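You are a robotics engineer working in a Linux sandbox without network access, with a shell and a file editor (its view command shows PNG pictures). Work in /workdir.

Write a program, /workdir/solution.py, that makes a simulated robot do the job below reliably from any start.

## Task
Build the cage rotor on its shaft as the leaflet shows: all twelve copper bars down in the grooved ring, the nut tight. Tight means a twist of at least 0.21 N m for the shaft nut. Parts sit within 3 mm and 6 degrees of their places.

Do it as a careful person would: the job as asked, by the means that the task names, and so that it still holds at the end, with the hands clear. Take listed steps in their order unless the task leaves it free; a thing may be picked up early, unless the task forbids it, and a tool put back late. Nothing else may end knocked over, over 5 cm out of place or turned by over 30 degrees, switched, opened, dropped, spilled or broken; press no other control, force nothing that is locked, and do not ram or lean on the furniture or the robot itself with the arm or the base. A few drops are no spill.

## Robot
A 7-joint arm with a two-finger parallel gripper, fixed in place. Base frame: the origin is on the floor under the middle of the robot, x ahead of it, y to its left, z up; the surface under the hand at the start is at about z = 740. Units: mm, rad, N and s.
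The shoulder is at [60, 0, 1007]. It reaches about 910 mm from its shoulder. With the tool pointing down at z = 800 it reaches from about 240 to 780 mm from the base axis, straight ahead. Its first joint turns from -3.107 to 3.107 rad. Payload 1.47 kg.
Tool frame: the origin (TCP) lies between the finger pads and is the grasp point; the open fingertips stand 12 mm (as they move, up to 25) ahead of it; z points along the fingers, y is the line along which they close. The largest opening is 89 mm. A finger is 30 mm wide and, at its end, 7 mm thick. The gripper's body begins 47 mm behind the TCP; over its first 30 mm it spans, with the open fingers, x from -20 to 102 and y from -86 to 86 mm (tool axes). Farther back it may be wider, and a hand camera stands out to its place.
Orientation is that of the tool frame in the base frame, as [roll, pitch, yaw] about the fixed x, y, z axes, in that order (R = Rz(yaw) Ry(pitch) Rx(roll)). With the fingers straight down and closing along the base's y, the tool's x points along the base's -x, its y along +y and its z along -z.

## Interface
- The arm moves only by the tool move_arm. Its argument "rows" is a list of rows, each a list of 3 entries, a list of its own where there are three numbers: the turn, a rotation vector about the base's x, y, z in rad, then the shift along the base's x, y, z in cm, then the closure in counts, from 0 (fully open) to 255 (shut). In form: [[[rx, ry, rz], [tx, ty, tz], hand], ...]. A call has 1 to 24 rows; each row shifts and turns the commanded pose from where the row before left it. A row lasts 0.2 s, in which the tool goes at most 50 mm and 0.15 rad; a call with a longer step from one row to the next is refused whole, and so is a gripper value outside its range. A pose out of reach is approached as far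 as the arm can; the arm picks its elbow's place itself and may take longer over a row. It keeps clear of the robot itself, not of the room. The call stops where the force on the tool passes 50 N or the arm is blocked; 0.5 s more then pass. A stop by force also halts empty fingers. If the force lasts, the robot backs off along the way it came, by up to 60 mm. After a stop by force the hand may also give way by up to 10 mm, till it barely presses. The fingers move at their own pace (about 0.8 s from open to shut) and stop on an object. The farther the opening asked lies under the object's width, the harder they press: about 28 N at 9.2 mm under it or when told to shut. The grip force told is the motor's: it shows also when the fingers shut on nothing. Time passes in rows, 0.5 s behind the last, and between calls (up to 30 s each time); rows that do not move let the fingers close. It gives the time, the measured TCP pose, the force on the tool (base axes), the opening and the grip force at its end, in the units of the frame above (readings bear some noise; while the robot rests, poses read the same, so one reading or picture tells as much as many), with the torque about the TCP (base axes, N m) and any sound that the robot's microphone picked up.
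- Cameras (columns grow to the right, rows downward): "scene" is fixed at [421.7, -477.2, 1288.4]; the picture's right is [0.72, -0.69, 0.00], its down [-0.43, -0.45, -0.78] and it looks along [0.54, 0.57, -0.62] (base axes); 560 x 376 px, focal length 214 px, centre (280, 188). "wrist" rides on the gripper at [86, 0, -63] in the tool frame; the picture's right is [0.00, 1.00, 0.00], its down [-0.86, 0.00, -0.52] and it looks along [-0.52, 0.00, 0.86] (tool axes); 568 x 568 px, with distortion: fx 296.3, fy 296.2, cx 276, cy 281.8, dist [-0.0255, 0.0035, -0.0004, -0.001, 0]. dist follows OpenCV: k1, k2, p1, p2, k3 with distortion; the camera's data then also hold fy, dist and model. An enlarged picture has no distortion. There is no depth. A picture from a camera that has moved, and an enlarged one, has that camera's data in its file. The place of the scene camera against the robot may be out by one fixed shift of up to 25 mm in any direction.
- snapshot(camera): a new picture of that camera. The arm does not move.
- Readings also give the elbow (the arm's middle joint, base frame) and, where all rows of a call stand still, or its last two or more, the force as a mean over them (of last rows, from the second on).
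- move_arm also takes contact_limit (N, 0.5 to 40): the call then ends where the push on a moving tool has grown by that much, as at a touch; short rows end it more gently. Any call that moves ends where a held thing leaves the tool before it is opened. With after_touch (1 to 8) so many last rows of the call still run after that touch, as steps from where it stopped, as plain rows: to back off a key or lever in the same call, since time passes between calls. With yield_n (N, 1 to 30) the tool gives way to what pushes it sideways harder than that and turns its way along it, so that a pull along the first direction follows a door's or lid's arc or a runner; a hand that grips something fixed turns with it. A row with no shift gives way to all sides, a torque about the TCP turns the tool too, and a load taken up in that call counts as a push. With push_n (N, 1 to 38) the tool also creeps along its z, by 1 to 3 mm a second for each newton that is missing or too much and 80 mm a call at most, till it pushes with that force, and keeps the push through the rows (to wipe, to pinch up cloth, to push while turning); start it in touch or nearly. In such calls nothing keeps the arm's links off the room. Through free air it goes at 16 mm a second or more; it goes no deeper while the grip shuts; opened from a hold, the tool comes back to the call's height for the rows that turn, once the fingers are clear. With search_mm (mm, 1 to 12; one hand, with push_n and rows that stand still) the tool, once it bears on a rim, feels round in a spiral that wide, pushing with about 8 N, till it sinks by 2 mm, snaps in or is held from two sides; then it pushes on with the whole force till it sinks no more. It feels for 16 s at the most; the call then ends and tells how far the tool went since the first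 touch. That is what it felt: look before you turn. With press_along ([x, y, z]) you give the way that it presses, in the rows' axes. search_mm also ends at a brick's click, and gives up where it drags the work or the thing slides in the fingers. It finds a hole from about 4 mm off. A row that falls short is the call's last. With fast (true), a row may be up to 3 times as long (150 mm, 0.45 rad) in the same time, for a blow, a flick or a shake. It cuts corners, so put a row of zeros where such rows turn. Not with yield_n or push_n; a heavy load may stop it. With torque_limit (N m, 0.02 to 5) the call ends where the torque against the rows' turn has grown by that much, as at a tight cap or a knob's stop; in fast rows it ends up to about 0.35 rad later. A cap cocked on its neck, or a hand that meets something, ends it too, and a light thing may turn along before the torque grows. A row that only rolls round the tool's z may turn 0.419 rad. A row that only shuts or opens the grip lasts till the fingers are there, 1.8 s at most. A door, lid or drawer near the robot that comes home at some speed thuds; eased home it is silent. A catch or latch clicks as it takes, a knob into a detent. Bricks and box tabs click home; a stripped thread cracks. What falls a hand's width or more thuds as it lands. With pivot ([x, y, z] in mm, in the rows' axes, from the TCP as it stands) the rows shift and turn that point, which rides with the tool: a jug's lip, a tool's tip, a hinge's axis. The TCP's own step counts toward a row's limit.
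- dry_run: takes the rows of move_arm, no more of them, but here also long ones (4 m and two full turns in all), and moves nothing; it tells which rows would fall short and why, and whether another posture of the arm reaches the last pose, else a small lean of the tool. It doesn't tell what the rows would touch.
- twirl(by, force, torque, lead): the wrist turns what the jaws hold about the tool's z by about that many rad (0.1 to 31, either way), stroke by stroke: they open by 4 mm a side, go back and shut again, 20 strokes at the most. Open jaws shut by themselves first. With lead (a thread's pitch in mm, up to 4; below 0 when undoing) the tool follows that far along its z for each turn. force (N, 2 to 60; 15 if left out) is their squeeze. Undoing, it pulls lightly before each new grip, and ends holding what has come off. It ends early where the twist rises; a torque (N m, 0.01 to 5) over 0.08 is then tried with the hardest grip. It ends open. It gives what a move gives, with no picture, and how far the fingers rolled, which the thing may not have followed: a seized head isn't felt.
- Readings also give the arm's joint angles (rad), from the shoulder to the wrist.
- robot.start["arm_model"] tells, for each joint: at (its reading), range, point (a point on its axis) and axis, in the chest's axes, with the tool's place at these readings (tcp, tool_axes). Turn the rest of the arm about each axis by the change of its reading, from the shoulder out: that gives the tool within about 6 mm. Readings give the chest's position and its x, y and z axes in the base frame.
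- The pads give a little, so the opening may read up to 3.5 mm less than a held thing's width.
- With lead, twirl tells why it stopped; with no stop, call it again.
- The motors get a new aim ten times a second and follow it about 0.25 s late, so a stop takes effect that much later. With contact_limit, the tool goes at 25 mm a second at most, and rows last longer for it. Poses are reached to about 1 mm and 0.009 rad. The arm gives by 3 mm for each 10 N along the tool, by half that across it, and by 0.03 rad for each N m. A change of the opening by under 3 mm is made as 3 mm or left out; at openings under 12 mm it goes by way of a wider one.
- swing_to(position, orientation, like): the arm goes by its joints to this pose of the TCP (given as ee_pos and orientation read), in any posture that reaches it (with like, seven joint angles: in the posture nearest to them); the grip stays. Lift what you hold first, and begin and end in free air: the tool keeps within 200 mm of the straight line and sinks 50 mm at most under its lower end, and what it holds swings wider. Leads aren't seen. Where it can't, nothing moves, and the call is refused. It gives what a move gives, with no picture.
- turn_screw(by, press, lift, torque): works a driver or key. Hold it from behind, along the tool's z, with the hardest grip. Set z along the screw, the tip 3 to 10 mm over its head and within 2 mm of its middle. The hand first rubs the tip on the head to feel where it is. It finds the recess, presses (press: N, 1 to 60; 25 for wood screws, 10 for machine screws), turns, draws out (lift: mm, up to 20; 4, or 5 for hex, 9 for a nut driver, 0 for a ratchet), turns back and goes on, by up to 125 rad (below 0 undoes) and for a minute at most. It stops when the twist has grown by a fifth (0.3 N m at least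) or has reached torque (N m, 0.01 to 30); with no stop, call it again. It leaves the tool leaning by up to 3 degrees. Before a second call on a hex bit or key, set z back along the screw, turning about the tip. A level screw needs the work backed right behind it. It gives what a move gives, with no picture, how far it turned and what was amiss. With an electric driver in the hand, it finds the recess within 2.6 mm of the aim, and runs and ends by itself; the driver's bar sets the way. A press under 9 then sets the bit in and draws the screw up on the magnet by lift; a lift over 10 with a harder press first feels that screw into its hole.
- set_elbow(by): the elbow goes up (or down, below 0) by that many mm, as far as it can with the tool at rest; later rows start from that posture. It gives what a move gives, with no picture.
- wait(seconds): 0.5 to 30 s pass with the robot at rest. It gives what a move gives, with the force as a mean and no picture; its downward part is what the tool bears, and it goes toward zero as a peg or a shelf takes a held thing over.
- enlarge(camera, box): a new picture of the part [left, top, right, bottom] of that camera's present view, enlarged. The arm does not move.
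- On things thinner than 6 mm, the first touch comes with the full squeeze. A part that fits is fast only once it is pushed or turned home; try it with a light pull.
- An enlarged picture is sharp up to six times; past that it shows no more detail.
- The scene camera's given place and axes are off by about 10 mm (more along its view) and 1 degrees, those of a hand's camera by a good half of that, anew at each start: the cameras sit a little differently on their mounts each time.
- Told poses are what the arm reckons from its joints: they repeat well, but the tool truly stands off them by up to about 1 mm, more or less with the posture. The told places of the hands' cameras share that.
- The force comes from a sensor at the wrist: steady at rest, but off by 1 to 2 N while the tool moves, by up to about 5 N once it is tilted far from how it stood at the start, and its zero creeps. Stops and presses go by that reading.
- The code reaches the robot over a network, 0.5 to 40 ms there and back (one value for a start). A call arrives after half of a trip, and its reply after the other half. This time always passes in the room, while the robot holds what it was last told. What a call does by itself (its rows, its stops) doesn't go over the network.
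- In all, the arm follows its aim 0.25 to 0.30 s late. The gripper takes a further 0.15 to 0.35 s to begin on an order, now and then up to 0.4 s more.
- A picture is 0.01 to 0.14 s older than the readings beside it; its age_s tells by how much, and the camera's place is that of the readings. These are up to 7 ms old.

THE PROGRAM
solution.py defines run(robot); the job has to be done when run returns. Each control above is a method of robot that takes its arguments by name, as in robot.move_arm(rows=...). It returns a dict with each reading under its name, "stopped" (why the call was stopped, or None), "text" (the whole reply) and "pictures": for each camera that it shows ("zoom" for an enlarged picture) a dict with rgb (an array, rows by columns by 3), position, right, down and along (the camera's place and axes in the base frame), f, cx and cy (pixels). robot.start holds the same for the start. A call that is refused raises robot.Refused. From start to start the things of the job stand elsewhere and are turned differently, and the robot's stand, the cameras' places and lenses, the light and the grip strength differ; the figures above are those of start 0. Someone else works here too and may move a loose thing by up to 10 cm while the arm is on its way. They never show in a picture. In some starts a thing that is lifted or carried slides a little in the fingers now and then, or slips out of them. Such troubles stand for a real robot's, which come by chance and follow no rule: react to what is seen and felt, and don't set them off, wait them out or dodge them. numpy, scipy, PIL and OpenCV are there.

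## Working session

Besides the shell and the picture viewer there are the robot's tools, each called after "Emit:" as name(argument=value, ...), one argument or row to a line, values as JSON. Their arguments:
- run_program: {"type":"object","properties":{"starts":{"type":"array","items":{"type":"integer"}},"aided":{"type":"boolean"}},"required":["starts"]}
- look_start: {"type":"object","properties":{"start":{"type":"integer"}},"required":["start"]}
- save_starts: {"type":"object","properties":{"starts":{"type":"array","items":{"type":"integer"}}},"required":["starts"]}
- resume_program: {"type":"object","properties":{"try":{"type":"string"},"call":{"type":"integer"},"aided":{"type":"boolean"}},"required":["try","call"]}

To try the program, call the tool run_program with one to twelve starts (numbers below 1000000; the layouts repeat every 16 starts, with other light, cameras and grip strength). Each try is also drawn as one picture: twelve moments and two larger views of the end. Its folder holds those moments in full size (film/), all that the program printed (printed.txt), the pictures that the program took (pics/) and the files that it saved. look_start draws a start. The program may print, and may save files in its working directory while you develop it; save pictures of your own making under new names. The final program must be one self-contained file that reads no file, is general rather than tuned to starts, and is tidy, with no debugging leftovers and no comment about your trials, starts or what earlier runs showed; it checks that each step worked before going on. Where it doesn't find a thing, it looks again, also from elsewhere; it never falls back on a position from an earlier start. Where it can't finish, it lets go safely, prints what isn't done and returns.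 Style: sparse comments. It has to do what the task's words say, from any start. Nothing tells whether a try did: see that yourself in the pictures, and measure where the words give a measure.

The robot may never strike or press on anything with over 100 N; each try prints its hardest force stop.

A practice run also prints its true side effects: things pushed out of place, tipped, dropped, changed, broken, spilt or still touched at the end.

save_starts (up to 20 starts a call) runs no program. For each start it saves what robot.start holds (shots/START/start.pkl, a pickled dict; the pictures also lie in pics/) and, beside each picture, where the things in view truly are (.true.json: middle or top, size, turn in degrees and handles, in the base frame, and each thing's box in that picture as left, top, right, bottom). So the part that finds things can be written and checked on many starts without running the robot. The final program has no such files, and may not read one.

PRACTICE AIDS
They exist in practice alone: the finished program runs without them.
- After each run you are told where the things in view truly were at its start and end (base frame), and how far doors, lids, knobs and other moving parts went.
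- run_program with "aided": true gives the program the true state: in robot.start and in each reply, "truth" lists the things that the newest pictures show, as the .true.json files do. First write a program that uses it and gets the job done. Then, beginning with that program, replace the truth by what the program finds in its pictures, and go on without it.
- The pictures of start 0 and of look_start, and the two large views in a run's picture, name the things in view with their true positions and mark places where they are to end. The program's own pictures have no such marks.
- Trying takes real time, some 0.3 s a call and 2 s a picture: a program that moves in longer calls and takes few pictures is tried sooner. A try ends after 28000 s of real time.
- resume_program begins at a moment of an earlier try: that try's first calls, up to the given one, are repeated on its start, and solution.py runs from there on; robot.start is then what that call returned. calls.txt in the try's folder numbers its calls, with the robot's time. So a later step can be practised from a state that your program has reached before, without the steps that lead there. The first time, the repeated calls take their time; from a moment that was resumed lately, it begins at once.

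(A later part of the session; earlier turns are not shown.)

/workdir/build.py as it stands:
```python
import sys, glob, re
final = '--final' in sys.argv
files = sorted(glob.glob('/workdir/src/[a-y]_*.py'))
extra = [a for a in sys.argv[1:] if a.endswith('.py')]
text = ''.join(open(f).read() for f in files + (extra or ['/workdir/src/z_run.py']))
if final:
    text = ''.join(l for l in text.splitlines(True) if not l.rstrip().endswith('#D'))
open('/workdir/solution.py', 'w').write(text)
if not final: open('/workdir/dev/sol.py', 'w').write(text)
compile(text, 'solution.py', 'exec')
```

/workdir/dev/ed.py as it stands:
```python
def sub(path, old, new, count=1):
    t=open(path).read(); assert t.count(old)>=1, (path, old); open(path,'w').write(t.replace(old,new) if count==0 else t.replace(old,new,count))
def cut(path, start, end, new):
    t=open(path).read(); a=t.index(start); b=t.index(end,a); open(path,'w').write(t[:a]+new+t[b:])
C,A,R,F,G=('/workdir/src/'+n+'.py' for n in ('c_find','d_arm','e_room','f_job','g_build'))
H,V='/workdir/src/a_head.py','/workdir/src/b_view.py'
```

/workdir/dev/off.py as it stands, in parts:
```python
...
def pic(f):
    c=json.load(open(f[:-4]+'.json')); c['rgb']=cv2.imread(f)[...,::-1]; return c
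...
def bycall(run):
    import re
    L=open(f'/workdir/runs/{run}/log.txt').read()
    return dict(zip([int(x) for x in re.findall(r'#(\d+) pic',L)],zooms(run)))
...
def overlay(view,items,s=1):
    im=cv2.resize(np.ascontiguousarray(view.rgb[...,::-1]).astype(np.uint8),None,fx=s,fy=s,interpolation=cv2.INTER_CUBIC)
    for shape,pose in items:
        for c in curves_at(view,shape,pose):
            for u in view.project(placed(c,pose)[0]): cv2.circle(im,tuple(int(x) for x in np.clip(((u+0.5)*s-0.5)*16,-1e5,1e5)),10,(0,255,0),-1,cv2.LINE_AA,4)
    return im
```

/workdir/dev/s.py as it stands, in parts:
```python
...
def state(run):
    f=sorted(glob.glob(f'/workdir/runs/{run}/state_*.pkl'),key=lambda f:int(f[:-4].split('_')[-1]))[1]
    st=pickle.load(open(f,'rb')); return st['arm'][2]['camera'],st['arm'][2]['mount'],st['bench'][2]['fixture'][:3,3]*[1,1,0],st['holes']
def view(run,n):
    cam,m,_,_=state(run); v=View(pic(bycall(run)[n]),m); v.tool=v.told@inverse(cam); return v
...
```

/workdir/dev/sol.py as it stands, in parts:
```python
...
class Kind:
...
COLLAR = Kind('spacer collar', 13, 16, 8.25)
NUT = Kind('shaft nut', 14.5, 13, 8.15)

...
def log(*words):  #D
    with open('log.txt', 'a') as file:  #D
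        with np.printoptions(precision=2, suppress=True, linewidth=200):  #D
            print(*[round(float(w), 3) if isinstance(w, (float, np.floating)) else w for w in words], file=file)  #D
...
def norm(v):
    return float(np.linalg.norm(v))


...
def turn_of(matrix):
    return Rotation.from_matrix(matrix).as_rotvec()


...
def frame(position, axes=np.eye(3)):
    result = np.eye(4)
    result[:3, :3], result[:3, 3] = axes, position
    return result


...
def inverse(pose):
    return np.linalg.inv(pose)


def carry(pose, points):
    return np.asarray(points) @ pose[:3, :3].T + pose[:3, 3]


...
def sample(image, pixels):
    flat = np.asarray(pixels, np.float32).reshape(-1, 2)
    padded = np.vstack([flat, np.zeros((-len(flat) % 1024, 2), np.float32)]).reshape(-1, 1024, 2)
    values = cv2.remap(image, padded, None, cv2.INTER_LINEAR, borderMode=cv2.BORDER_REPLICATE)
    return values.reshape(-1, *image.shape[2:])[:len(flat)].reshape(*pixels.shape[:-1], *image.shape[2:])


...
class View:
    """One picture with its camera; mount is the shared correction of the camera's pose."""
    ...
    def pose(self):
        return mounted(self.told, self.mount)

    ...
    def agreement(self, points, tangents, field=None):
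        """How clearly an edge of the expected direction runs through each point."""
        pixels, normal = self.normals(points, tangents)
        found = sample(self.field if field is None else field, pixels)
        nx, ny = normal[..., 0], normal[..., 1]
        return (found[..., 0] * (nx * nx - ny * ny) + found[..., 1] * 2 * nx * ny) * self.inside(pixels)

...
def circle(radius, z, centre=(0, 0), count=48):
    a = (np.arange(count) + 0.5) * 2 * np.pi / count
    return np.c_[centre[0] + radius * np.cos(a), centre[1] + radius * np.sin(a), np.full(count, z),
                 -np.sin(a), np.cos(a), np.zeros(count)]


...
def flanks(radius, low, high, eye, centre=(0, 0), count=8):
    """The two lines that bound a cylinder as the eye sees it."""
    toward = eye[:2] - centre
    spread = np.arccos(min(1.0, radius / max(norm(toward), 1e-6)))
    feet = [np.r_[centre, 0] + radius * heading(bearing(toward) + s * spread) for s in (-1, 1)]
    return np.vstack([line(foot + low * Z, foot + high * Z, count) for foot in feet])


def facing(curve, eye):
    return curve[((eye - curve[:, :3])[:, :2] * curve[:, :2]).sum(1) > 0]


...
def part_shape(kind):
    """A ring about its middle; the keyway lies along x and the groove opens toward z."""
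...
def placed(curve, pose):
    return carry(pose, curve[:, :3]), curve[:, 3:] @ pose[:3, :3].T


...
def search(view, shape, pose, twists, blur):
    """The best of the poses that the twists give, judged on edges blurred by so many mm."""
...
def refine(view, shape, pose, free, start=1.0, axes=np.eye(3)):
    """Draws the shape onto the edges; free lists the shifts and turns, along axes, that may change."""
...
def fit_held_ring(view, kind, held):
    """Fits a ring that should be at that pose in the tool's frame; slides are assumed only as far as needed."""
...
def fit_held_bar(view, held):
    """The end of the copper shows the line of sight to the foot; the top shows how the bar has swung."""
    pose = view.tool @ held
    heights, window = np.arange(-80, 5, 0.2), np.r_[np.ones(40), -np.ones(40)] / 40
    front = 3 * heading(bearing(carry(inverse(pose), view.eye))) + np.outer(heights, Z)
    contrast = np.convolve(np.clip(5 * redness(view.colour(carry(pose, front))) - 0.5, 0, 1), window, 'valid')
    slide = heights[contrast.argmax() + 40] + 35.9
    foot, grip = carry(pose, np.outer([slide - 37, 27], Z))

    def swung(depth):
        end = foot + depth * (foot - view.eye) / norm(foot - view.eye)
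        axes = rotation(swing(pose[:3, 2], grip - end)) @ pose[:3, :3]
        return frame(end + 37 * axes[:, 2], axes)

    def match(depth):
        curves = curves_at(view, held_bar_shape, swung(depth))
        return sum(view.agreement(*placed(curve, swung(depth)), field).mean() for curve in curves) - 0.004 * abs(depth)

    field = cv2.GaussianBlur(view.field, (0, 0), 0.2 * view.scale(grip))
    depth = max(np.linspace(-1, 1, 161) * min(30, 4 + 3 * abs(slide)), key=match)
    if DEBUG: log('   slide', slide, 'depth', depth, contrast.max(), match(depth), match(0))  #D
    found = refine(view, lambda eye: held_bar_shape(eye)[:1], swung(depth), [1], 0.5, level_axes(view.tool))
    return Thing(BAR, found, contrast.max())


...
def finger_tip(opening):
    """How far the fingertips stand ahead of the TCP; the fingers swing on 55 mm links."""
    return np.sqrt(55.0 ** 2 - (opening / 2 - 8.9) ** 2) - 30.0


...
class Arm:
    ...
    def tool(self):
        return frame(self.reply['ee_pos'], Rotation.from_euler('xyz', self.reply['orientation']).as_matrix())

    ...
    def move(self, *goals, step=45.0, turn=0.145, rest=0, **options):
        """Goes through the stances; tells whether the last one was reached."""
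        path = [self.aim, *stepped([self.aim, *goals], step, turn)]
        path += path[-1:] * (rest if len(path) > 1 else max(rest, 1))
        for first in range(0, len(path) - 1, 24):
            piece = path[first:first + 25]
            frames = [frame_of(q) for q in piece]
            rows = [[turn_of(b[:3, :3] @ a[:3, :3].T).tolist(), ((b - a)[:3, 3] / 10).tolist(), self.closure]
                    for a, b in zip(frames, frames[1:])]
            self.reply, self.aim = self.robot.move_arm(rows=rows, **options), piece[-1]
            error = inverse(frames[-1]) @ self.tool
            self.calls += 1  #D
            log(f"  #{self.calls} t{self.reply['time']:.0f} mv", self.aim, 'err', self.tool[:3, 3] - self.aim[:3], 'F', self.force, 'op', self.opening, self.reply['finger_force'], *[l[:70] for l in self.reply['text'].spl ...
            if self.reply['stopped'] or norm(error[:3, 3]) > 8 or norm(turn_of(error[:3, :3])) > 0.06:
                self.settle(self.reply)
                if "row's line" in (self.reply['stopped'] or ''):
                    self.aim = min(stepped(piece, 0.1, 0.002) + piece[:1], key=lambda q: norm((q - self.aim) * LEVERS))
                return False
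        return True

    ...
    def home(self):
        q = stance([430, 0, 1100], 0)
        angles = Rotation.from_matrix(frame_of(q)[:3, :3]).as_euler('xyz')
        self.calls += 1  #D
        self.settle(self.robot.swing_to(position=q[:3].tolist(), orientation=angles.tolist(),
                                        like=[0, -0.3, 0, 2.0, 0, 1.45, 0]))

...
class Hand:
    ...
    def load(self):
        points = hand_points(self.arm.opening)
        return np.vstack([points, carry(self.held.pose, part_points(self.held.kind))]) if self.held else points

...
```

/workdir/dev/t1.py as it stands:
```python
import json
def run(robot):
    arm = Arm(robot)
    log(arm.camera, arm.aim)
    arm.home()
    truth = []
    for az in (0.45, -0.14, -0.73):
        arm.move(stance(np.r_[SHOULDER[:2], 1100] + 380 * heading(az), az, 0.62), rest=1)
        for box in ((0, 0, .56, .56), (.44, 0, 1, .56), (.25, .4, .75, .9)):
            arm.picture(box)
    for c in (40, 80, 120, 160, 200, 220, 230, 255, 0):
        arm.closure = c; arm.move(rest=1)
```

```bash
cd /workdir; for s in 5 8 9; do echo == $s; grep -B9 "STOPPED" runs/011_start$s/log.txt | cut -c1-330; done; echo; grep -n -B16 -A3 "TOUCH at 861.8" runs/011_start15/log.txt | cut -c1-200
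```

```text
== 5
  #128 t207 mv [ 692.18 -278.43  763.2    -0.69    0.      0.  ] err [-0.28  0.53  0.4 ] F [ 0.1  0.1 -0.6] op 74.5 0.0
  #129 pic drift [ 0.43  0.32  0.68 -0.03 -0.16 -0.26]
flat lamination pack [ 692.31 -278.26  746.37] [ 0.13  0.18 -0.63] 0.944
   keyway [2.91 0.6  0.47]
  #130 t209 mv [ 692.62 -278.11  763.87   -0.7    -0.     -0.  ] err [-0.62  0.21 -0.07] F [-0.1  0.7 -0.5] op 57.7 24.9
  #131 t210 mv [ 692.62 -278.11  793.87   -0.7    -0.     -0.  ] err [-0.22  0.21 -0.57] F [ 0.3  0.1 -2.5] op 57.7 24.4
  #132 t211 mv [ 580.51 -185.45  932.82    2.14    0.      0.  ] err [110.89 -91.35 -56.62] F [-0.1  0.2 -2.3] op 57.7 25.3 out of reach, approached as far as the arm can: row 3 (row 3: joint 1 
  #133 t212 mv [ 574.91 -180.81  932.87    2.28    0.      0.  ] err [116.59 -94.59 -47.27] F [ 0.3  0.1 -2.4] op 57.7 24.6 out of reach, approached as far as the arm can: row 1 (row 1: joint 1 
  #134 t213 mv [ 574.91 -180.81  932.87    2.28    0.      0.  ] err [116.09 -93.49 -39.17] F [ 0.2  0.1 -2.4] op 57.7 25.0 out of reach, approached as far as the arm can: row 1 (row 1: joint 1 
STOPPED the arm cannot get there
== 8
  #321 t461 mv [ 524.09 -181.09  888.87   -0.37   -0.     -0.01] err [ 0.71 -0.21 -0.57] F [-0.3  0.1  0.3] op 35.0 0.1
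  #322 t462 mv [ 524.09 -181.09  933.43   -0.37   -0.     -0.01] err [ 0.41 -0.41 -0.63] F [-0.4  0.1  0.1] op 35.0 0.1
  #323 pic drift [-0.27 -0.1  -0.14  0.11  0.38 -0.01]
on shaft spacer collar 0.95 [0.11 0.41 2.02] -0.0
=== STEP 20 after call 323
grasp shaft nut 9.396 14.637 [ 590.16 -556.45  769.85   -0.81   -0.25   -0.24] 45.0
  #324 t464 mv [ 590.16 -556.45  859.85   -0.81   -0.25   -0.24] err [-18.16 109.55  75.75] F [-0.7 -0.1  0. ] op 45.6 0.1 out of reach, approached as far as the arm can: row 8 (row 8: joint 1 
  #325 t465 mv [ 590.16 -556.45  859.85   -0.81   -0.25   -0.24] err [-17.86 108.25  75.25] F [-0.5  0.2  0.1] op 45.6 0.1 out of reach, approached as far as the arm can: row 1 (row 1: joint 1 
  #326 t466 mv [ 590.16 -556.45  859.85   -0.81   -0.25   -0.24] err [-17.36 107.85  73.95] F [-0.3  0.2  0.2] op 45.6 0.2 out of reach, approached as far as the arm can: row 1 (row 1: joint 1 
STOPPED the arm cannot get there
== 9
  #92 t160 mv [262.73 109.56 763.2    0.5    0.     0.  ] err [-0.23 -0.06  0.1 ] F [ 0.4 -0.2  0. ] op 74.4 0.0
  #93 pic drift [-0.08  0.3   0.33 -0.03  0.06  0.05]
flat lamination pack [262.93 109.67 747.68] [0.2  0.11 0.68] 0.92
   keyway [3.02 0.81 0.55]
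  #94 t162 mv [262.65 109.86 763.52   0.5    0.     0.  ] err [-0.05 -0.46 -0.12] F [ 1.   0.1 -0.1] op 58.1 26.9
  #95 t163 mv [262.65 109.86 793.52   0.5    0.     0.  ] err [-0.85 -0.86 -0.12] F [ 0.8 -0.2 -2.3] op 58.1 26.9
  #96 t165 mv [524.66 -80.08 932.52   1.38  -0.     0.  ] err [-102.76   74.78   -1.82] F [ 0.  -0.3 -1.7] op 58.1 26.6 out of reach, approached as far as the arm can: row 9 (row 9: joint 6,
  #97 t166 mv [524.66 -80.08 932.52   1.38  -0.     0.  ] err [-103.16   74.98   -1.42] F [-0.3  0.  -2.1] op 58.1 27.2 out of reach, approached as far as the arm can: row 1 (row 1: joint 6,
  #98 t167 mv [524.66 -80.08 932.52   1.38  -0.     0.  ] err [-102.06   74.88   -1.92] F [ 0.3  0.1 -2.1] op 58.1 27.2 out of reach, approached as far as the arm can: row 1 (row 1: joint 6,
STOPPED the arm cannot get there

405-  #263 t386 mv [ 522.48 -376.67  863.68    0.21    0.      0.  ] err [ 0.22 -0.23 -0.28] F [ 0.1 -0.1  0.1] op 16.1 0.1
406-  #264 pic drift [ 0.56 -0.42 -0.45  0.22  0.17 -0.3 ]
407-bar 8 [0.48 0.32 0.  ] 0.976 [ 0.21  0.   -0.  ]
408-  #265 t388 mv [ 522.96 -376.35  825.68    0.21    0.      0.  ] err [-0.06 -0.35  0.52] F [ 0.  -0.2  0.3] op 16.1 0.1
409-  #266 pic drift [ 0.02 -0.8   0.48  0.17 -0.6  -0.07]
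410-  #267 t390 mv [ 522.98 -377.14  826.16    0.21   -0.01   -0.  ] err [-0.08  0.54  0.14] F [0.1 0.  0.3] op 6.0 27.0
411-  #268 t391 mv [ 522.98 -377.14  866.16    0.21   -0.01   -0.  ] err [-0.58  0.54 -0.06] F [ 0.1 -0.1  0. ] op 6.0 25.3
412-hole 808.704 6 0.018
413-  #269 t393 mv [ 654.27 -229.96  948.16    0.02   -0.      0.  ] err [-0.17  0.86 -0.26] F [-0.2 -0.1 -0.1] op 6.0 27.1
414-  #270 pic drift [ 0.23  0.56 -0.19  0.18 -0.04  0.23]
415-in hand copper bar 0.985 [-6.63  0.7  34.42] [ 0.2   0.7  -8.74] [0.03 0.63 0.  ] SLIDE
416-  #271 t395 mv [ 654.43 -229.28  925.34    0.02   -0.      0.01] err [ 3.17 -1.32 13.16] F [ 2.8 -0.5 15.1] op 6.0 26.9
417-  #272 pic drift [ 0.5   0.01 -0.03  0.09 -0.07  0.18]
418-in hand copper bar 0.974 [-7.53  0.52 31.22] [-0.9  -0.18 -3.2 ] [-0.13 -2.09 -0.01] SLIDE
419-   feed from 870.075 to 820.83 fix [-3.94  1.21  0.    0.25  0.33 -0.98] aside [0. 0. 0. 0. 0. 0.]
420-  #273 t397 mv [ 654.16 -229.38  889.23    0.02    0.     -0.02] err [ 2.14 -1.22 40.97] F [ 0.9 -0.8  0.7] op 6.0 27.0 stopped in row 8: the force on the tool changed by as much as was aske
421:TOUCH at 861.801 [ -1.9  -0.3 -14.4]
422-  #274 t398 mv [ 654.16 -229.38  933.2     0.02    0.     -0.02] err [ 2.34 -1.02 -0.3 ] F [ 0.7 -0.2 -0.1] op 6.0 27.5
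423-  #275 pic drift [ 2.49 -1.41 -0.17 -0.   -0.63 -1.15]
424-in hand copper bar 0.986 [-8.8   0.62 26.5 ] [-1.27  0.1  -4.72] [-0.2  -3.54 -0.02] SLIDE
```

```bash
cd /workdir; head -c 600 runs/011_start5/calls.txt; echo; tail -n 4 runs/011_start5/calls.txt | cut -c1-900; python3 - <<'E'
import pickle
s=pickle.load(open('/workdir/shots/0/start.pkl','rb'))
import json
print(s['arm_model'])
E
cd dev; cat > t4.py <<'E'
from s import *
sol.DEBUG=True
ims=[]
held=frame([-6.83,0,43.16],np.diag([1.,-1,-1]))
for run,n in (('011_start15',270),('011_start15',272)):
    v=view(run,n); s=fit_held_bar(v,held); ims.append(overlay(v,[(held_bar_shape,s.pose)]))
cv2.imwrite('../v/a.png',np.hstack(ims))
E
python3 t4.py
```

```text
1 3.0 s swing_to
2 5.2 s move_arm
3 5.2 s enlarge
4 5.3 s enlarge
5 5.5 s enlarge
6 7.5 s move_arm
7 7.5 s enlarge
8 7.6 s enlarge
9 7.7 s enlarge
10 9.7 s move_arm
11 9.8 s enlarge
12 9.8 s enlarge
13 9.9 s enlarge
14 19.1 s move_arm
15 19.1 s enlarge
16 21.9 s move_arm
17 21.9 s enlarge
18 24.7 s move_arm
19 24.8 s enlarge
20 26.0 s move_arm
21 26.0 s enlarge
22 28.8 s move_arm
23 28.8 s enlarge
24 31.5 s move_arm
25 31.5 s enlarge
26 60.4 s move_arm
27 61.3 s move_arm
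28 61.3 s enlarge
29 62.9 s move_arm
30 65.7 s move_arm
31 65.7 s enlarge
32 67.0 s move_arm
33 68.0 s move_arm
34 70.5 s mo
132 210.9 s move_arm
133 211.9 s move_arm
134 212.8 s move_arm
135 213.6 s move_arm
{'at': [-1.63782, -0.73566, 0.75992, 1.84708, 0.50021, 1.83993, 2.26247], 'range': [[-3.05433, 3.05433], [-2.02458, 2.05949], [-3.05433, 3.05433], [-0.05236, 3.15905], [-3.05433, 3.05433], [-1.65806, 3.10669], [-3.05433, 3.05433]], 'point': [[60.0, 0.0, 0.0], [60.0, 0.0, 0.0], [73.2, 196.2, 217.2], [107.4, 165.6, 242.8], [334.9, -51.3, 399.4], [334.9, -51.3, 399.4], [383.3, -109.8, 302.4]], 'axis': [[0.0, 0.0, 1.0], [0.9978, -0.067, 0.0], [0.0449, 0.6695, 0.7414], [0.7575, 0.461, -0.4622], [0.6143, -0.7429, 0.2658], [0.7706, 0.6373, 0.0002], [0.0001, 0.0003, -1.0]], 'slides': [False, False, False, False, False, False, False], 'tcp': [383.3, -109.8, 152.6], 'tool_axes': [[-1.0, 0.0008, -0.0001], [0.0008, 1.0, 0.0003], [0.0001, 0.0003, -1.0]]}
   slide 7.7 depth -1.355 0.987 0.736 0.534
   slide 13.9 depth 27.375 0.975 1.12 0.761
```

View /workdir/v/a.png

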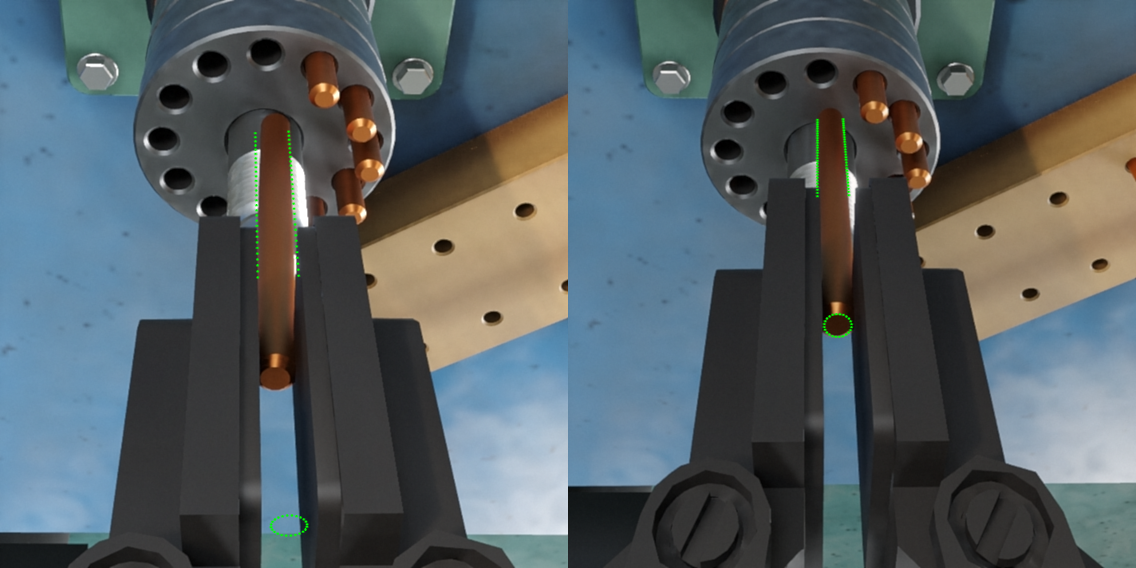

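```bash
cd /workdir; grep -h "mv" runs/011_start8/log.txt | awk -F'[][]' '{print $2}' | awk 'BEGIN{print "P=["}{printf "[%s,%s,%s,%s,%s,%s],",$1,$2,$3,$4,$5,$6}END{print "]"}' > /tmp/p.txt
python3 - <<'E'
import numpy as np
exec(open('/tmp/p.txt').read())
P=np.array(P); keep=[P[0]]
for p in P[1:]:
    if np.linalg.norm(p[:2]-keep[-1][:2])>25 or abs(p[3]-keep[-1][3])>0.3: keep.append(p)
keep=np.array(keep); keep[:,2]=np.maximum(keep[:,2],960); print(len(keep))
open('/workdir/dev/t1.py','w').write(f'''
P={keep.round(2).tolist()}
def run(robot):
    arm=Arm(robot); arm.home()
    for p in P:
        arm.move(np.array(p),rest=1)
''')
E
python3 - <<'E'
import sys; sys.path.insert(0,'/workdir/dev')
from ed import *
sub(A,"'F', self.force, 'op'","'J', np.array(self.reply['joint angles']).round(1), 'F', self.force, 'op'")
sub(A,"l[:70]","l[:130]")
E
python3 build.py dev/t1.py
```

```text
51
```

Emit:
run_program(
  starts=[8],
  aided=true,
)

```text
start 8: the program ran to its end; ended at 131 s after 54 calls; force stops 0; side effects: none; picture: runs/012_start8/film.png
truly, at the start (base frame, mm): grooved end ring middle [536.0, -86.0, 745.0], turned -70.0 degrees; lamination pack middle [374.0, 118.0, 747.0], turned -41.0 degrees; lamination pack middle [517.0, 245.0, 747.0], turned -91.0 degrees; lamination pack middle [673.0, 33.0, 747.0], turned -104.0 degrees; lamination pack middle [455.0, 16.0, 747.0], turned -153.0 degrees; copper bar middle [484.0, -358.0, 783.0], turned -64.0 degrees; copper bar middle [499.0, -387.0, 783.0], turned -64.0 degrees; copper bar middle [513.0, -416.0, 783.0], turned -64.0 degrees; copper bar middle [527.0, -445.0, 783.0], turned -64.0 degrees; copper bar middle [541.0, -473.0, 783.0], turned -64.0 degrees; copper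 bar middle [556.0, -502.0, 783.0], turned -64.0 degrees; copper bar middle [524.0, -339.0, 783.0], turned -64.0 degrees; copper bar middle [538.0, -368.0, 783.0], turned -64.0 degrees; copper bar middle [552.0, -396.0, 783.0], turned -64.0 degrees; copper bar middle [567.0, -425.0, 783.0], turned -64.0 degrees; copper bar middle [581.0, -454.0, 783.0], turned -64.0 degrees
truly, at the end (base frame, mm): lamination pack middle [374.0, 118.0, 747.0], turned -41.0 degrees; lamination pack middle [517.0, 245.0, 747.0], turned -91.0 degrees; lamination pack middle [455.0, 16.0, 747.0], turned -153.0 degrees; copper bar middle [484.0, -358.0, 783.0], turned -64.0 degrees; copper bar middle [499.0, -387.0, 783.0], turned -64.0 degrees; copper bar middle [513.0, -416.0, 783.0], turned -64.0 degrees; copper bar middle [527.0, -445.0, 783.0], turned -64.0 degrees; copper bar middle [541.0, -473.0, 783.0], turned -64.0 degrees; copper bar middle [556.0, -502.0, 783.0], turned -64.0 degrees; copper bar middle [524.0, -339.0, 783.0], turned -64.0 degrees; copper bar middle [538.0, -368.0, 783.0], turned -64.0 degrees; copper bar middle [552.0, -396.0, 783.0], turned -64.0 degrees; copper bar middle [567.0, -425.0, 783.0], turned -64.0 degrees; copper bar middle [581.0, -454.0, 783.0], turned -64.0 degrees; copper bar middle [595.0, -482.0, 783.0], turned -64.0 degrees; drilled end ring middle [358.0, -149.0, 745.0], turned -27.0 degrees
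```

```bash
cd /workdir; sed -E 's/ t[0-9]+ mv//; s/err \[[^]]*\]//; s/F \[.*op [0-9.]+ [0-9.]+//; s/ +/ /g; s/(\.[0-9])[0-9]/\1/g' runs/012_start8/log.txt | cut -c1-200
```

```text
 #2 [ 412.8 140.9 1100. 0.3 0.2 -0.5] J [ 0.2 -0.8 0.1 2.6 0.2 0.8 -0.2] 
 #3 [ 435.7 -56.7 1100. -0.1 -0.0 -0.6] J [-0.2 -0.8 0. 2.6 0. 0.8 -0. ] 
 #4 [ 355.4 -238.9 1100. -0.6 -0.3 -0.4] J [-0.4 -0.8 -0.2 2.6 -0.3 0.8 0.2] 
 #5 [ 522.3 -177.1 960. -2.9 -0. 0. ] J [-0.6 0.1 0.2 2. -0. 1.1 2.6] 
 #6 [ 519.4 -207.0 960. -1.6 0. 0. ] J [-0.7 0.1 0.2 1.9 -0. 1.1 1.3] 
 #7 [ 522.3 -177.1 966. -0.3 0. 0. ] J [-0.7 0.1 0.3 1.9 -0. 1.1 0. ] 
 #8 [ 559.6 -191.4 960. -0.3 0. 0. ] J [-0.7 0.2 0.4 1.8 -0.1 1.1 0.1] 
 #9 [ 516.3 -185.2 976. 0.9 0. 0. ] J [-0.8 0.1 0.4 1.9 -0. 1.1 -1.3] 
 #10 [ 497.6 -145.6 960. 2.2 0. 0. ] J [-0.8 -0. 0.5 2.1 0. 1.1 -2.6] 
 #11 [526.2 -97.6 960. -0.7 -0.4 0.0] J [-0.6 0. 0.6 2.1 -0.6 1.1 1. ] 
 #12 [526.2 -97.6 960. -0.7 -0.4 0.0] J [-0.6 0. 0.6 2.1 -0.6 1.1 1. ] 
 #13 [534.5 -83.6 960. -1.5 -0.6 0.0] J [-0.5 0.1 0.6 2.1 -0.7 1.2 2. ] 
 #14 [ 520.4 -179.6 960. -0.3 -0.2 -0.5] J [-0.3 -0.2 -0.1 2.6 -0. 0.2 0. ] 
 #15 [373.4 117.5 960. 0.3 0. 0. ] J [ 0.1 -0.5 0.2 2.5 0.1 1.1 -0.1] 
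 #16 [ 524.3 -181.2 960. -0.4 0. 0. ] J [-0.3 0.1 -0.1 1.9 0. 1.1 0.1] 
 #17 [454.3 15.1 960. 0.0 0. 0. ] J [-0.1 -0.2 0.1 2.3 0. 1.1 -0. ] 
 #18 [ 524.3 -180.9 960. 1.1 0. 0. ] J [-0.2 0.1 -0.2 1.9 0. 1.1 -1.5] 
 #19 [516.6 243.4 960. 0.4 0. 0. ] J [ 0.3 0.2 0.2 1.9 -0. 1.1 0. ] 
 #20 [ 523.8 -181.2 960. 0.5 -0.0 0. ] J [-0.2 0.1 -0.2 1.9 0. 1.1 -0.9] 
 #21 [672.6 31.8 960. 0.4 0. 0. ] J [ 0.1 0.5 -0. 1.4 0. 1.3 -0.4] 
 #22 [672.5 32.1 960. 0.0 0. 0. ] J [ 0.1 0.5 -0.1 1.4 0.1 1.3 -0. ] 
 #23 [ 523.6 -181.3 960. 0.3 0. 0. ] J [-0.2 0.1 -0.2 1.9 0. 1.1 -0.7] 
 #24 [ 475.9 -359.2 960. -3.1 0. 0. ] J [-0.2 0.3 -0.6 1.7 0.2 1.2 2.2] 
 #25 [ 475.9 -359.2 960. -3.1 0. 0. ] J [-0.2 0.3 -0.6 1.7 0.2 1.2 2.2] 
 #26 [ 494.4 -181.9 960. -3.0 0. 0. ] J [ 0.1 0. -0.5 2.1 -0. 1.1 2.7] 
 #27 [ 516.3 -343. 960. -2.6 0. 0. ] J [-0.2 0.4 -0.5 1.6 0.2 1.2 1.8] 
 #28 [ 498.7 -196.0 960. -2.6 0. 0. ] J [ 0.1 0. -0.5 2. 0. 1.1 2.2] 
 #29 [ 492.2 -392.7 960. -2.3 0. 0. ] J [-0.3 0.4 -0.6 1.5 0.2 1.2 1.4] 
 #30 [ 509.7 -206.9 960. -2.0 0. 0. ] J [-0. 0.1 -0.4 2. 0. 1.1 1.6] 
 #31 [ 537.3 -375.2 960. -1.4 0. 0. ] J [-0.4 0.5 -0.4 1.4 0.2 1.3 0.7] 
 #32 [ 524.5 -210.7 960. -1.5 0. 0. ] J [-0.1 0.1 -0.4 1.9 0.1 1.1 1.1] 
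 #33 [ 514.6 -422.4 960. -1.0 0. 0. ] J [-0.5 0.6 -0.4 1.3 0.2 1.3 0.2] 
 #34 [ 539.4 -207.1 960. -1.0 0. 0. ] J [-0.1 0.2 -0.3 1.8 0.1 1.1 0.6] 
 #35 [ 555.5 -401.9 960. -0.7 0. 0. ] J [-0.5 0.6 -0.3 1.2 0.2 1.3 -0. ] 
 #36 [ 549.5 -195.4 960. -0.5 0. 0. ] J [-0.2 0.2 -0.3 1.8 0.1 1.1 0.1] 
 #37 [ 532.1 -444.2 960. 0.1 0. 0. ] J [-0.6 0.7 -0.2 1.1 0.2 1.4 -1. ] 
 #38 [ 554.1 -180.9 960. 0.0 0. 0. ] J [-0.2 0.2 -0.2 1.8 0. 1.1 -0.4] 
 #39 [ 570.8 -422.4 960. 0.5 0. 0. ] J [-0.6 0.8 -0.2 1. 0.1 1.4 -1.3] 
 #40 [ 550. -166.0 960. 0.5 0. 0. ] J [-0.3 0.2 -0.1 1.9 0. 1.1 -0.9] 
 #41 [ 542.9 -467.9 960. 1.0 0. 0. ] J [-0.7 0.8 -0.1 0.8 0.1 1.5 -1.8] 
 #42 [ 538.6 -155.5 960. 1.0 0. 0. ] J [-0.3 0.1 0. 1.9 0. 1.1 -1.4] 
 #43 [ 578.7 -447.5 960. 1.5 0. 0. ] J [-0.7 0.9 -0. 0.7 0. 1.5 -2.3] 
 #44 [ 523.7 -151.6 960. 1.5 0. 0. ] J [-0.4 0.1 0.1 2. -0. 1.1 -1.9] 
 #45 [ 550.4 -496.2 960. 2.0 0. 0. ] J [-0.8 1.1 -0. 0.3 0. 1.7 -2.8] out of reach, approached as far as the arm can: row 8 (row 8: the arm is stretched; short by 9.0 mm and 0.07 rad)
 #46 [ 509.1 -155.9 960. 2.1 0. 0. ] J [-0.4 0. 0.1 2. -0. 1.1 -2.4] 
 #47 [ 598.7 -481.0 960. 0.3 0.0 -0.1] J [-0.7 1.1 -0.1 0.4 0.2 1.6 -1.2] out of reach, approached as far as the arm can: row 13 (row 13: the arm is stretched; short by 12.0 mm and 0.02 rad)
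 #48 [ 500.3 -165.7 960. 2.3 0.0 0.0] J [-0.7 0.1 0.3 1.9 0. 1.2 -2.7] 
 #49 [ 356.7 -149.8 960. -0.4 0. 0. ] J [-0.9 -0.5 0.4 2.5 0.2 1.1 -0.2] 
 #50 [ 523.9 -181.1 960. -0.5 0. 0. ] J [-0.9 0.1 0.5 1.9 -0.1 1.1 0.2] 
 #51 [ 292.4 -417.9 960. -1.0 0. 0. ] J [-1.2 0. 0.1 2. -0. 1.1 0. ] 
 #52 [ 524.0 -181.1 960. -0.3 0. -0.0] J [-0.9 0.1 0.6 1.9 -0.1 1.1 0.1] 
 #53 [ 590.1 -556.4 960. -0.8 -0.2 -0.2] J [-0.9 0.9 0.3 0.8 -0.3 1.1 0.1] 
 #54 [ 572.8 -448.6 978.0 -0.6 -0.1 -0.1] J [-1. 0.6 0.4 1.3 -0.3 1. 0.1] 
```

```bash
cd /workdir
grep -h -B1 -E "in hand (shaft nut|spacer)" runs/011_start{4,6,7,13,14}/log.txt | grep -v "^--" | cut -c1-100 | paste - - | awk '{$2="";$3="";$4="";print}' | sed -E 's/^(#[0-9]+).*in hand/\1/' | head -40
```

```text
#340 spacer collar 0.832 [ 0. -0.06 19.76] [ 0. -0.06 -1.09] [ 0. -0. 0.]
#342 spacer collar 0.904 [ 0. -0.07 19.74] [ 0. -0.01 -0.02] [-0. 0. 0.]
#355 shaft nut 0.834 [-1.78 0.01 22.26] [-2.9 0.01 2.55] [-0. -2.24 0. ] SLIDE
#357 shaft nut 0.904 [-1.78 -0.03 22.28] [-0. -0.04 0.01] [ 0. -0. -0.]
#317 spacer collar 0.88 [ 0.02 0.14 22.41] [0. 0.14 1.16] [ 0. -0. 0.]
#319 spacer collar 0.861 [ 0.02 0.12 22.42] [ 0. -0.02 0.01] [-0. -0. 0.]
#331 shaft nut 0.913 [-2.25 0.06 27.88] [-2.4 0.06 4.07] [-0. -1.87 0.01] SLIDE
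#344 shaft nut 0.85 [-1.96 -0.01 24.28] [-2.14 -0.01 3.47] [-0. -1.91 0. ] SLIDE
#346 shaft nut 0.822 [-1.96 -0.01 24.29] [-0. 0. 0.01] [-0. 0. -0.]
#364 spacer collar 0.874 [ 0.12 -0.14 20.25] [-0. -0.14 -0.41] [-0. 0. 0.]
#366 spacer collar 0.884 [ 0.12 -0.14 20.26] [0. 0. 0.] [-0. -0. 0.]
#378 shaft nut 0.872 [-4.97 -0.06 23.54] [-0.02 -0.06 0.07] [ 0. 0. -0.]
#391 shaft nut 0.893 [-2.59 0.05 22.37] [-2.75 0.05 2.15] [-0. -2.04 0. ] SLIDE
#393 shaft nut 0.847 [-2.59 0.05 22.36] [ 0. -0. -0.] [ 0. 0. -0.]
#317 spacer collar 0.901 [ 0.65 -0.16 23.13] [-0.23 -0.16 1.09] [ 0. 0. -0.]
#330 spacer collar 0.876 [ 0.98 -0.18 21.11] [-0. -0.18 0.46] [ 0. -0. -0.]
#332 spacer collar 0.847 [ 0.98 -0.16 21.12] [0. 0.02 0.01] [ 0. -0. 0.]
#345 shaft nut 0.865 [-2.1 -0.25 22.46] [-1.89 -0.25 2.34] [-0. -1.9 0.01] SLIDE
#347 shaft nut 0.844 [-2.1 -0.22 22.47] [-0. 0.02 0.01] [ 0. 0. -0.]
#335 spacer collar 0.896 [-0.47 -0.4 21.05] [ 0. -0.4 -0.53] [ 0. 0. -0.]
#337 spacer collar 0.893 [-0.47 -0.41 21.04] [-0. -0.01 -0.01] [0. 0. 0.]
#350 shaft nut 0.957 [-1.17 -0.27 21.67] [-1.92 -0.27 1.62] [-0. -1.8 0. ] SLIDE
#352 shaft nut 0.896 [-1.17 -0.26 21.68] [-0. 0.01 0.01] [-0. -0. -0.]
```

```bash
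cd /workdir/dev; cat > t4.py <<'E'
from s import *
sol.DEBUG=True
ims=[]
for run,n,p in (('011_start4',355,[1.12,0,19.71]),('011_start13',345,[-0.21,0,20.12])):
    held=frame(p,np.diag([1.,-1,-1]))
    v=view(run,n); s=fit_held_ring(v,NUT,held); ims+=[overlay(v,[(part_shape(NUT),v.tool@held)]),overlay(v,[(part_shape(NUT),s.pose)])]
cv2.imwrite('../v/a.png',np.vstack([np.hstack(ims[:2]),np.hstack(ims[2:])]))
E
python3 t4.py
```

```text
   held [] [0.83 0.94 0.43] [-0.   -0.11  0.09]
   held [4] [0.83 0.94 0.47] [-0.   -0.11  0.07]
   held [0, 4] [0.85 0.96 0.9 ] [-2.43 -0.03  2.14]
   held [] [0.82 1.   0.53] [-0.   -0.12  0.85]
   held [4] [0.82 1.   0.53] [-0.   -0.11  0.8 ]
   held [0, 4] [0.86 1.   0.9 ] [-1.99 -0.21  2.41]
```

View /workdir/v/a.png

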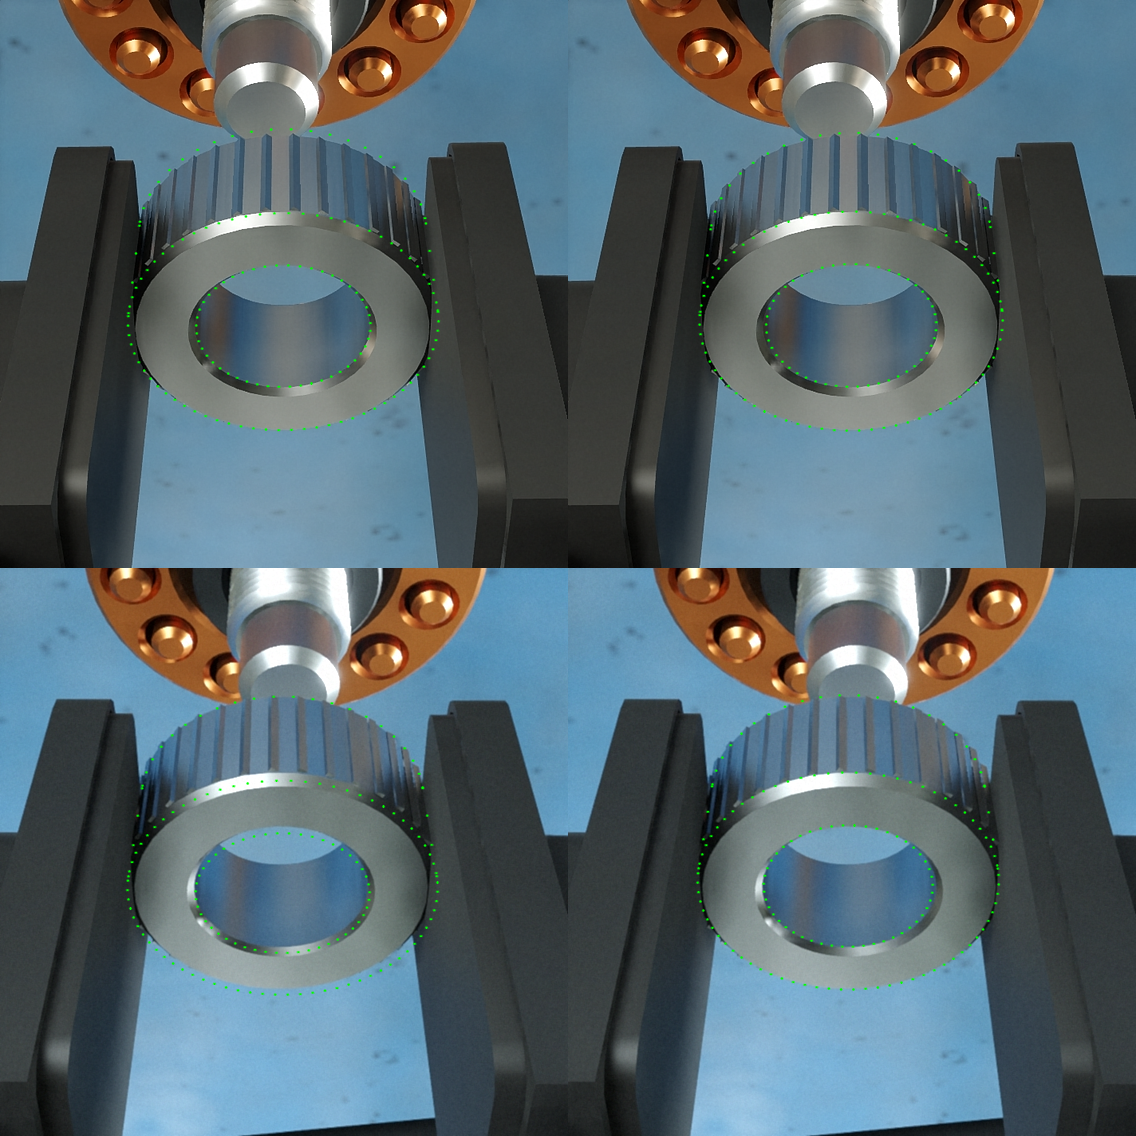

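```bash
cd /workdir/dev; cat > t4.py <<'E'
from s import *
for run,n,p in (('011_start4',355,[1.12,0,19.71]),('011_start13',345,[-0.21,0,20.12]),('011_start14',350,[0.75,0,20.05]),('011_start6',344,[0.18,0,20.81]),('011_start7',391,[0.16,0,20.22])):
    held=frame(p,np.diag([1.,-1,-1])); v=view(run,n); pose=v.tool@held; eye=carry(inverse(pose),v.eye); out=[]
    fld=cv2.GaussianBlur(v.field,(0,0),0.8)
    for name,rs,zs,f in (('top',np.arange(12.5,15,.1),np.arange(4,8,.1),lambda c:c),('bore',np.arange(7.5,9.5,.1),np.arange(4,8,.1),lambda c:c)):
        sc=np.array([[v.agreement(*placed(f(circle(r,z)),pose),fld).mean() for z in zs] for r in rs])
        pk=np.argwhere((sc==cv2.dilate(sc,np.ones((5,5))))&(sc>0.45)); pk=sorted(pk,key=lambda k:-sc[tuple(k)])[:2]
        out+=[name,[(round(rs[i],1),round(zs[j],1),round(sc[i,j],2)) for i,j in pk]]
    zs=np.arange(-8,-2,.1); sc=[v.agreement(*placed(facing(circle(14.1,z),eye),pose),fld).mean() for z in zs]; out+=['bot',round(zs[np.argmax(sc)],1),round(max(sc),2)]
    print(*[str(o).replace('np.float64','').replace('np.float32','') for o in out])
E
python3 t4.py
```

```text
top [((13.7), (6.4), (0.83)), ((14.5), (5.6), (0.55))] bore [((8.8), (6.4), (0.77)), ((8.2), (5.7), (0.74))] bot -5.4 0.48
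top [((13.7), (5.6), (0.8)), ((14.5), (4.8), (0.53))] bore [((8.2), (4.9), (0.78)), ((8.8), (5.6), (0.64))] bot -6.3 0.52
top [((13.9), (6.5), (0.49)), ((14.6), (5.7), (0.46))] bore [((8.3), (5.8), (0.58)), ((8.5), (6.7), (0.48))] bot -5.2 0.41
top [((13.7), (4.8), (0.78)), ((14.5), (4.0), (0.53))] bore [((8.8), (4.8), (0.73)), ((8.2), (4.0), (0.71))] bot -7.1 0.55
top [((13.7), (6.4), (0.78)), ((14.5), (5.7), (0.55))] bore [((8.2), (5.8), (0.73)), ((8.8), (6.4), (0.72))] bot -5.3 0.4
```

```bash
cd /workdir/dev; python3 - <<'E'
from ed import *
sub(H,"Kind('shaft nut', 14.5, 13, 8.15)","Kind('shaft nut', 14.5, 12, 8.2)")
E
cd ..; python3 build.py; cd dev; cat > t4.py <<'E'
from s import *
sol.DEBUG=True
for run,n,p in (('011_start4',355,[1.12,0,19.71]),('011_start13',345,[-0.21,0,20.12]),('011_start14',350,[0.75,0,20.05]),('011_start6',344,[0.18,0,20.81]),('011_start7',391,[0.16,0,20.22])):
    held=frame(np.add(p,[0,0,0.5]),np.diag([1.,-1,-1])); v=view(run,n); s=fit_held_ring(v,NUT,held); print(s.score)
E
python3 t4.py; cd ..; grep -h -A2 "^grasp shaft" runs/011_start4/log.txt | head -3;  grep -h "flat shaft\|flat spacer" runs/011_start{4,6,7,13,14}/log.txt | awk '{print $2,$6,$NF}' | tr '\n' ';'
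```

```text
   held [] [0.85 0.94 0.77] [ 0.  -0.1 -0.9]
0.8085648148148148
   held [] [0.82 1.   0.97] [ 0.   -0.12 -0.13]
0.874074074074074
   held [] [0.89 1.   0.93] [ 0.01 -0.39 -1.02]
0.9144316730523627
   held [] [0.88 0.98 0.86] [-0.    0.16  0.72]
0.8837404214559387
   held [] [0.83 1.   0.83] [ 0.   -0.13 -1.  ]
0.85727969348659
grasp shaft nut 1.279 7.981 [ 721.94 -207.99  766.71   -2.4    -0.      0.  ] 45.0
  #347 t488 mv [ 721.94 -207.99  856.71   -2.4     0.      0.  ] err [ 0.56 -0.41  0.79] F [-0.1 -0.4  0.4] op 45.5 0.0
  #348 pic drift [ 0.63 -0.24  1.   -0.23 -0.14 -0.29]
spacer -209.66 0.969;spacer -209.13 1.0;shaft -209.04 0.979;shaft -209.26 0.965;spacer -418.24 0.984;spacer -418.06 1.0;shaft -257.72 0.927;shaft -257.36 0.979;shaft -347.18 0.938;shaft -346.71 0.948;spacer -492.81 0.953;spacer -492.6 1.0;shaft -559.41 0.99;shaft -559.15 0.969;shaft -423.42 0.958;shaft -423.39 0.979;spacer -480.56 0.953;spacer -480.29 0.969;spacer -419.87 0.984;spacer -420.03 0.99;shaft -179.1 0.906;shaft -178.98 0.969;spacer -319.71 1.0;spacer -319.74 1.0;shaft -277.14 0.979;shaft -277.14 0.969;
```

```bash
cd /workdir/dev; python3 - <<'E'
from ed import *
sub(C,"max(np.linspace(-1, 1, 161) * min(30, 4 + 3 * abs(slide)), key=match)","max(np.arange(-45, 45, 0.4), key=match)")
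sub(C,"heights, window = np.arange(-80, 5, 0.2)","heights, window = np.arange(-80, 15, 0.2)")
E
cd ..; python3 build.py; cd dev; cat > t5.py <<'E'
from s import *
held=frame([-7,0,finger_tip(6)-19+37],np.diag([1.,-1,-1]))
def full(v,s):
    foot=s.pose@frame(-37*Z); ray=foot[:3,3]-v.eye; ray/=norm(ray); y=v.tool[:3,1]; y=y-ray*(y@ray); y/=norm(y)
    shape=lambda eye:[c+np.r_[37*Z,0,0,0] for c in (flanks(3,-35,-3,eye-37*Z,count=40),flanks(3,28,35,eye-37*Z,count=10),circle(2,37,count=24))]
    return refine(v,shape,foot,[1,2,4],0.3,np.c_[np.cross(y,ray),y,ray])@frame(37*Z)
for st in (3,4,6,7,8,10,12,13,14,15):
    run=f'011_start{st}'; cam,m,_,_=state(run); bc=bycall(run)
    L=open(f'/workdir/runs/{run}/log.txt').read().split('\n')
    ns=[int(re.search(r'#(\d+)',L[i-1]).group(1)) for i,l in enumerate(L) if l.startswith('in hand copper')]
    A=[];B=[]
    for n in ns[:14 if st==15 else 99]:
        v=View(pic(bc[n]),m); v.tool=v.told@inverse(cam)
        s=fit_held_bar(v,held); f=lambda p:np.r_[(carry(inverse(v.tool)@p,-37*Z)-carry(held,-37*Z))[[0,2]],np.degrees(turn_of((inverse(v.tool)@p)[:3,:3]@held[:3,:3].T))[1]]
        a,b=f(s.pose),f(full(v,s))
        if norm(a[:2])>3.5: print(run,n,a,b)
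        else: A.append(a);B.append(b)
    print(run,len(A),np.mean(A,0),np.std(A,0),'|',np.mean(B,0),np.std(B,0))
E
python3 t5.py
```

```text
011_start3 300 [0.97 9.38 0.76] [ 0.23 10.54  1.16]
011_start3 302 [0.97 9.58 0.75] [-0.65 12.12  1.98]
011_start3 20 [ 0.85 -0.27  0.77] [0.36 0.49 0.32] | [-0.09  1.12  1.55] [0.97 1.36 0.54]
011_start4 24 [ 0.82 -0.09  0.74] [0.51 0.72 0.46] | [-0.4   1.7   1.68] [1.13 1.08 0.54]
011_start6 24 [-0.01  0.07 -0.01] [0.29 0.43 0.26] | [-2.28  3.47  2.  ] [0.52 0.59 0.45]
011_start7 24 [ 0.77 -0.01  0.69] [0.27 0.45 0.24] | [-0.41  1.68  1.8 ] [0.53 0.81 0.58]
011_start8 286 [-7.67 -0.81 -6.92] [-11.     3.75  -4.84]
011_start8 288 [-7.18 -0.84 -6.48] [-11.04   4.47  -4.16]
011_start8 22 [0.59 0.03 0.53] [0.33 0.49 0.3 ] | [-1.39  3.    2.3 ] [0.54 0.75 0.38]
011_start10 201 [-19.67  34.94 -11.25] [ -6.82  13.88 -14.92]
011_start10 214 [ 3.33 15.15  2.41] [ 2.15 17.32  3.27]
011_start10 216 [ 3.51 15.19  2.54] [ 2.   18.    3.76]
011_start10 274 [-15.35  23.87  -9.91] [ -5.59   8.24 -13.18]
011_start10 276 [-14.46  23.14  -9.42] [ -6.66  10.6  -11.9 ]
011_start10 334 [-8.   -1.19 -7.26] [-6.15 -3.9  -8.24]
011_start10 336 [-7.52 -1.03 -6.81] [-5.94 -3.36 -7.64]
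011_start10 17 [0.75 0.49 0.67] [0.56 0.53 0.5 ] | [-0.32  2.25  1.71] [0.58 0.92 0.78]
011_start12 25 [0.29 0.37 0.26] [0.5  0.55 0.45] | [-1.14  2.58  1.47] [0.96 1.12 0.51]
011_start13 24 [0.21 0.16 0.19] [0.53 0.55 0.47] | [-0.09  0.63  0.45] [0.92 0.96 0.6 ]
011_start14 24 [0.52 0.2  0.46] [0.47 0.5  0.42] | [-0.49  1.79  1.33] [0.58 0.78 0.67]
011_start15 270 [ 0.82 -8.04  0.84] [-3.01 -2.71  5.73]
011_start15 272 [-16.5    8.56 -12.81] [-20.61  14.01 -11.27]
011_start15 12 [ 1.01 -0.13  0.9 ] [0.4  0.23 0.36] | [0.07 1.26 1.82] [1.03 1.28 0.75]
```

```bash
cd /workdir/dev; cat > t4.py <<'E'
from s import *
sol.DEBUG=True
ims=[]
held=frame([-7,0,finger_tip(6)-19+37],np.diag([1.,-1,-1]))
for run,n in (('011_start8',286),('011_start10',201),('011_start10',274),('011_start10',334),('011_start15',270),('011_start3',300)):
    v=view(run,n); s=fit_held_bar(v,held); ims.append(overlay(v,[(held_bar_shape,s.pose)],1.3)[:,250:490])
cv2.imwrite('../v/a.png',np.hstack(ims))
E
python3 t4.py
```

```text
   slide 11.3 depth 13.0 0.982 1.258 0.555
   slide -2.7 depth 37.8 0.99 0.575 0.496
   slide 0.7 depth 29.0 0.983 0.569 0.501
   slide 12.9 depth 14.2 0.98 0.293 0.227
   slide 6.9 depth -1.4 0.986 0.734 0.538
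   slide -10.9 depth -1.8 0.983 1.431 0.728
```

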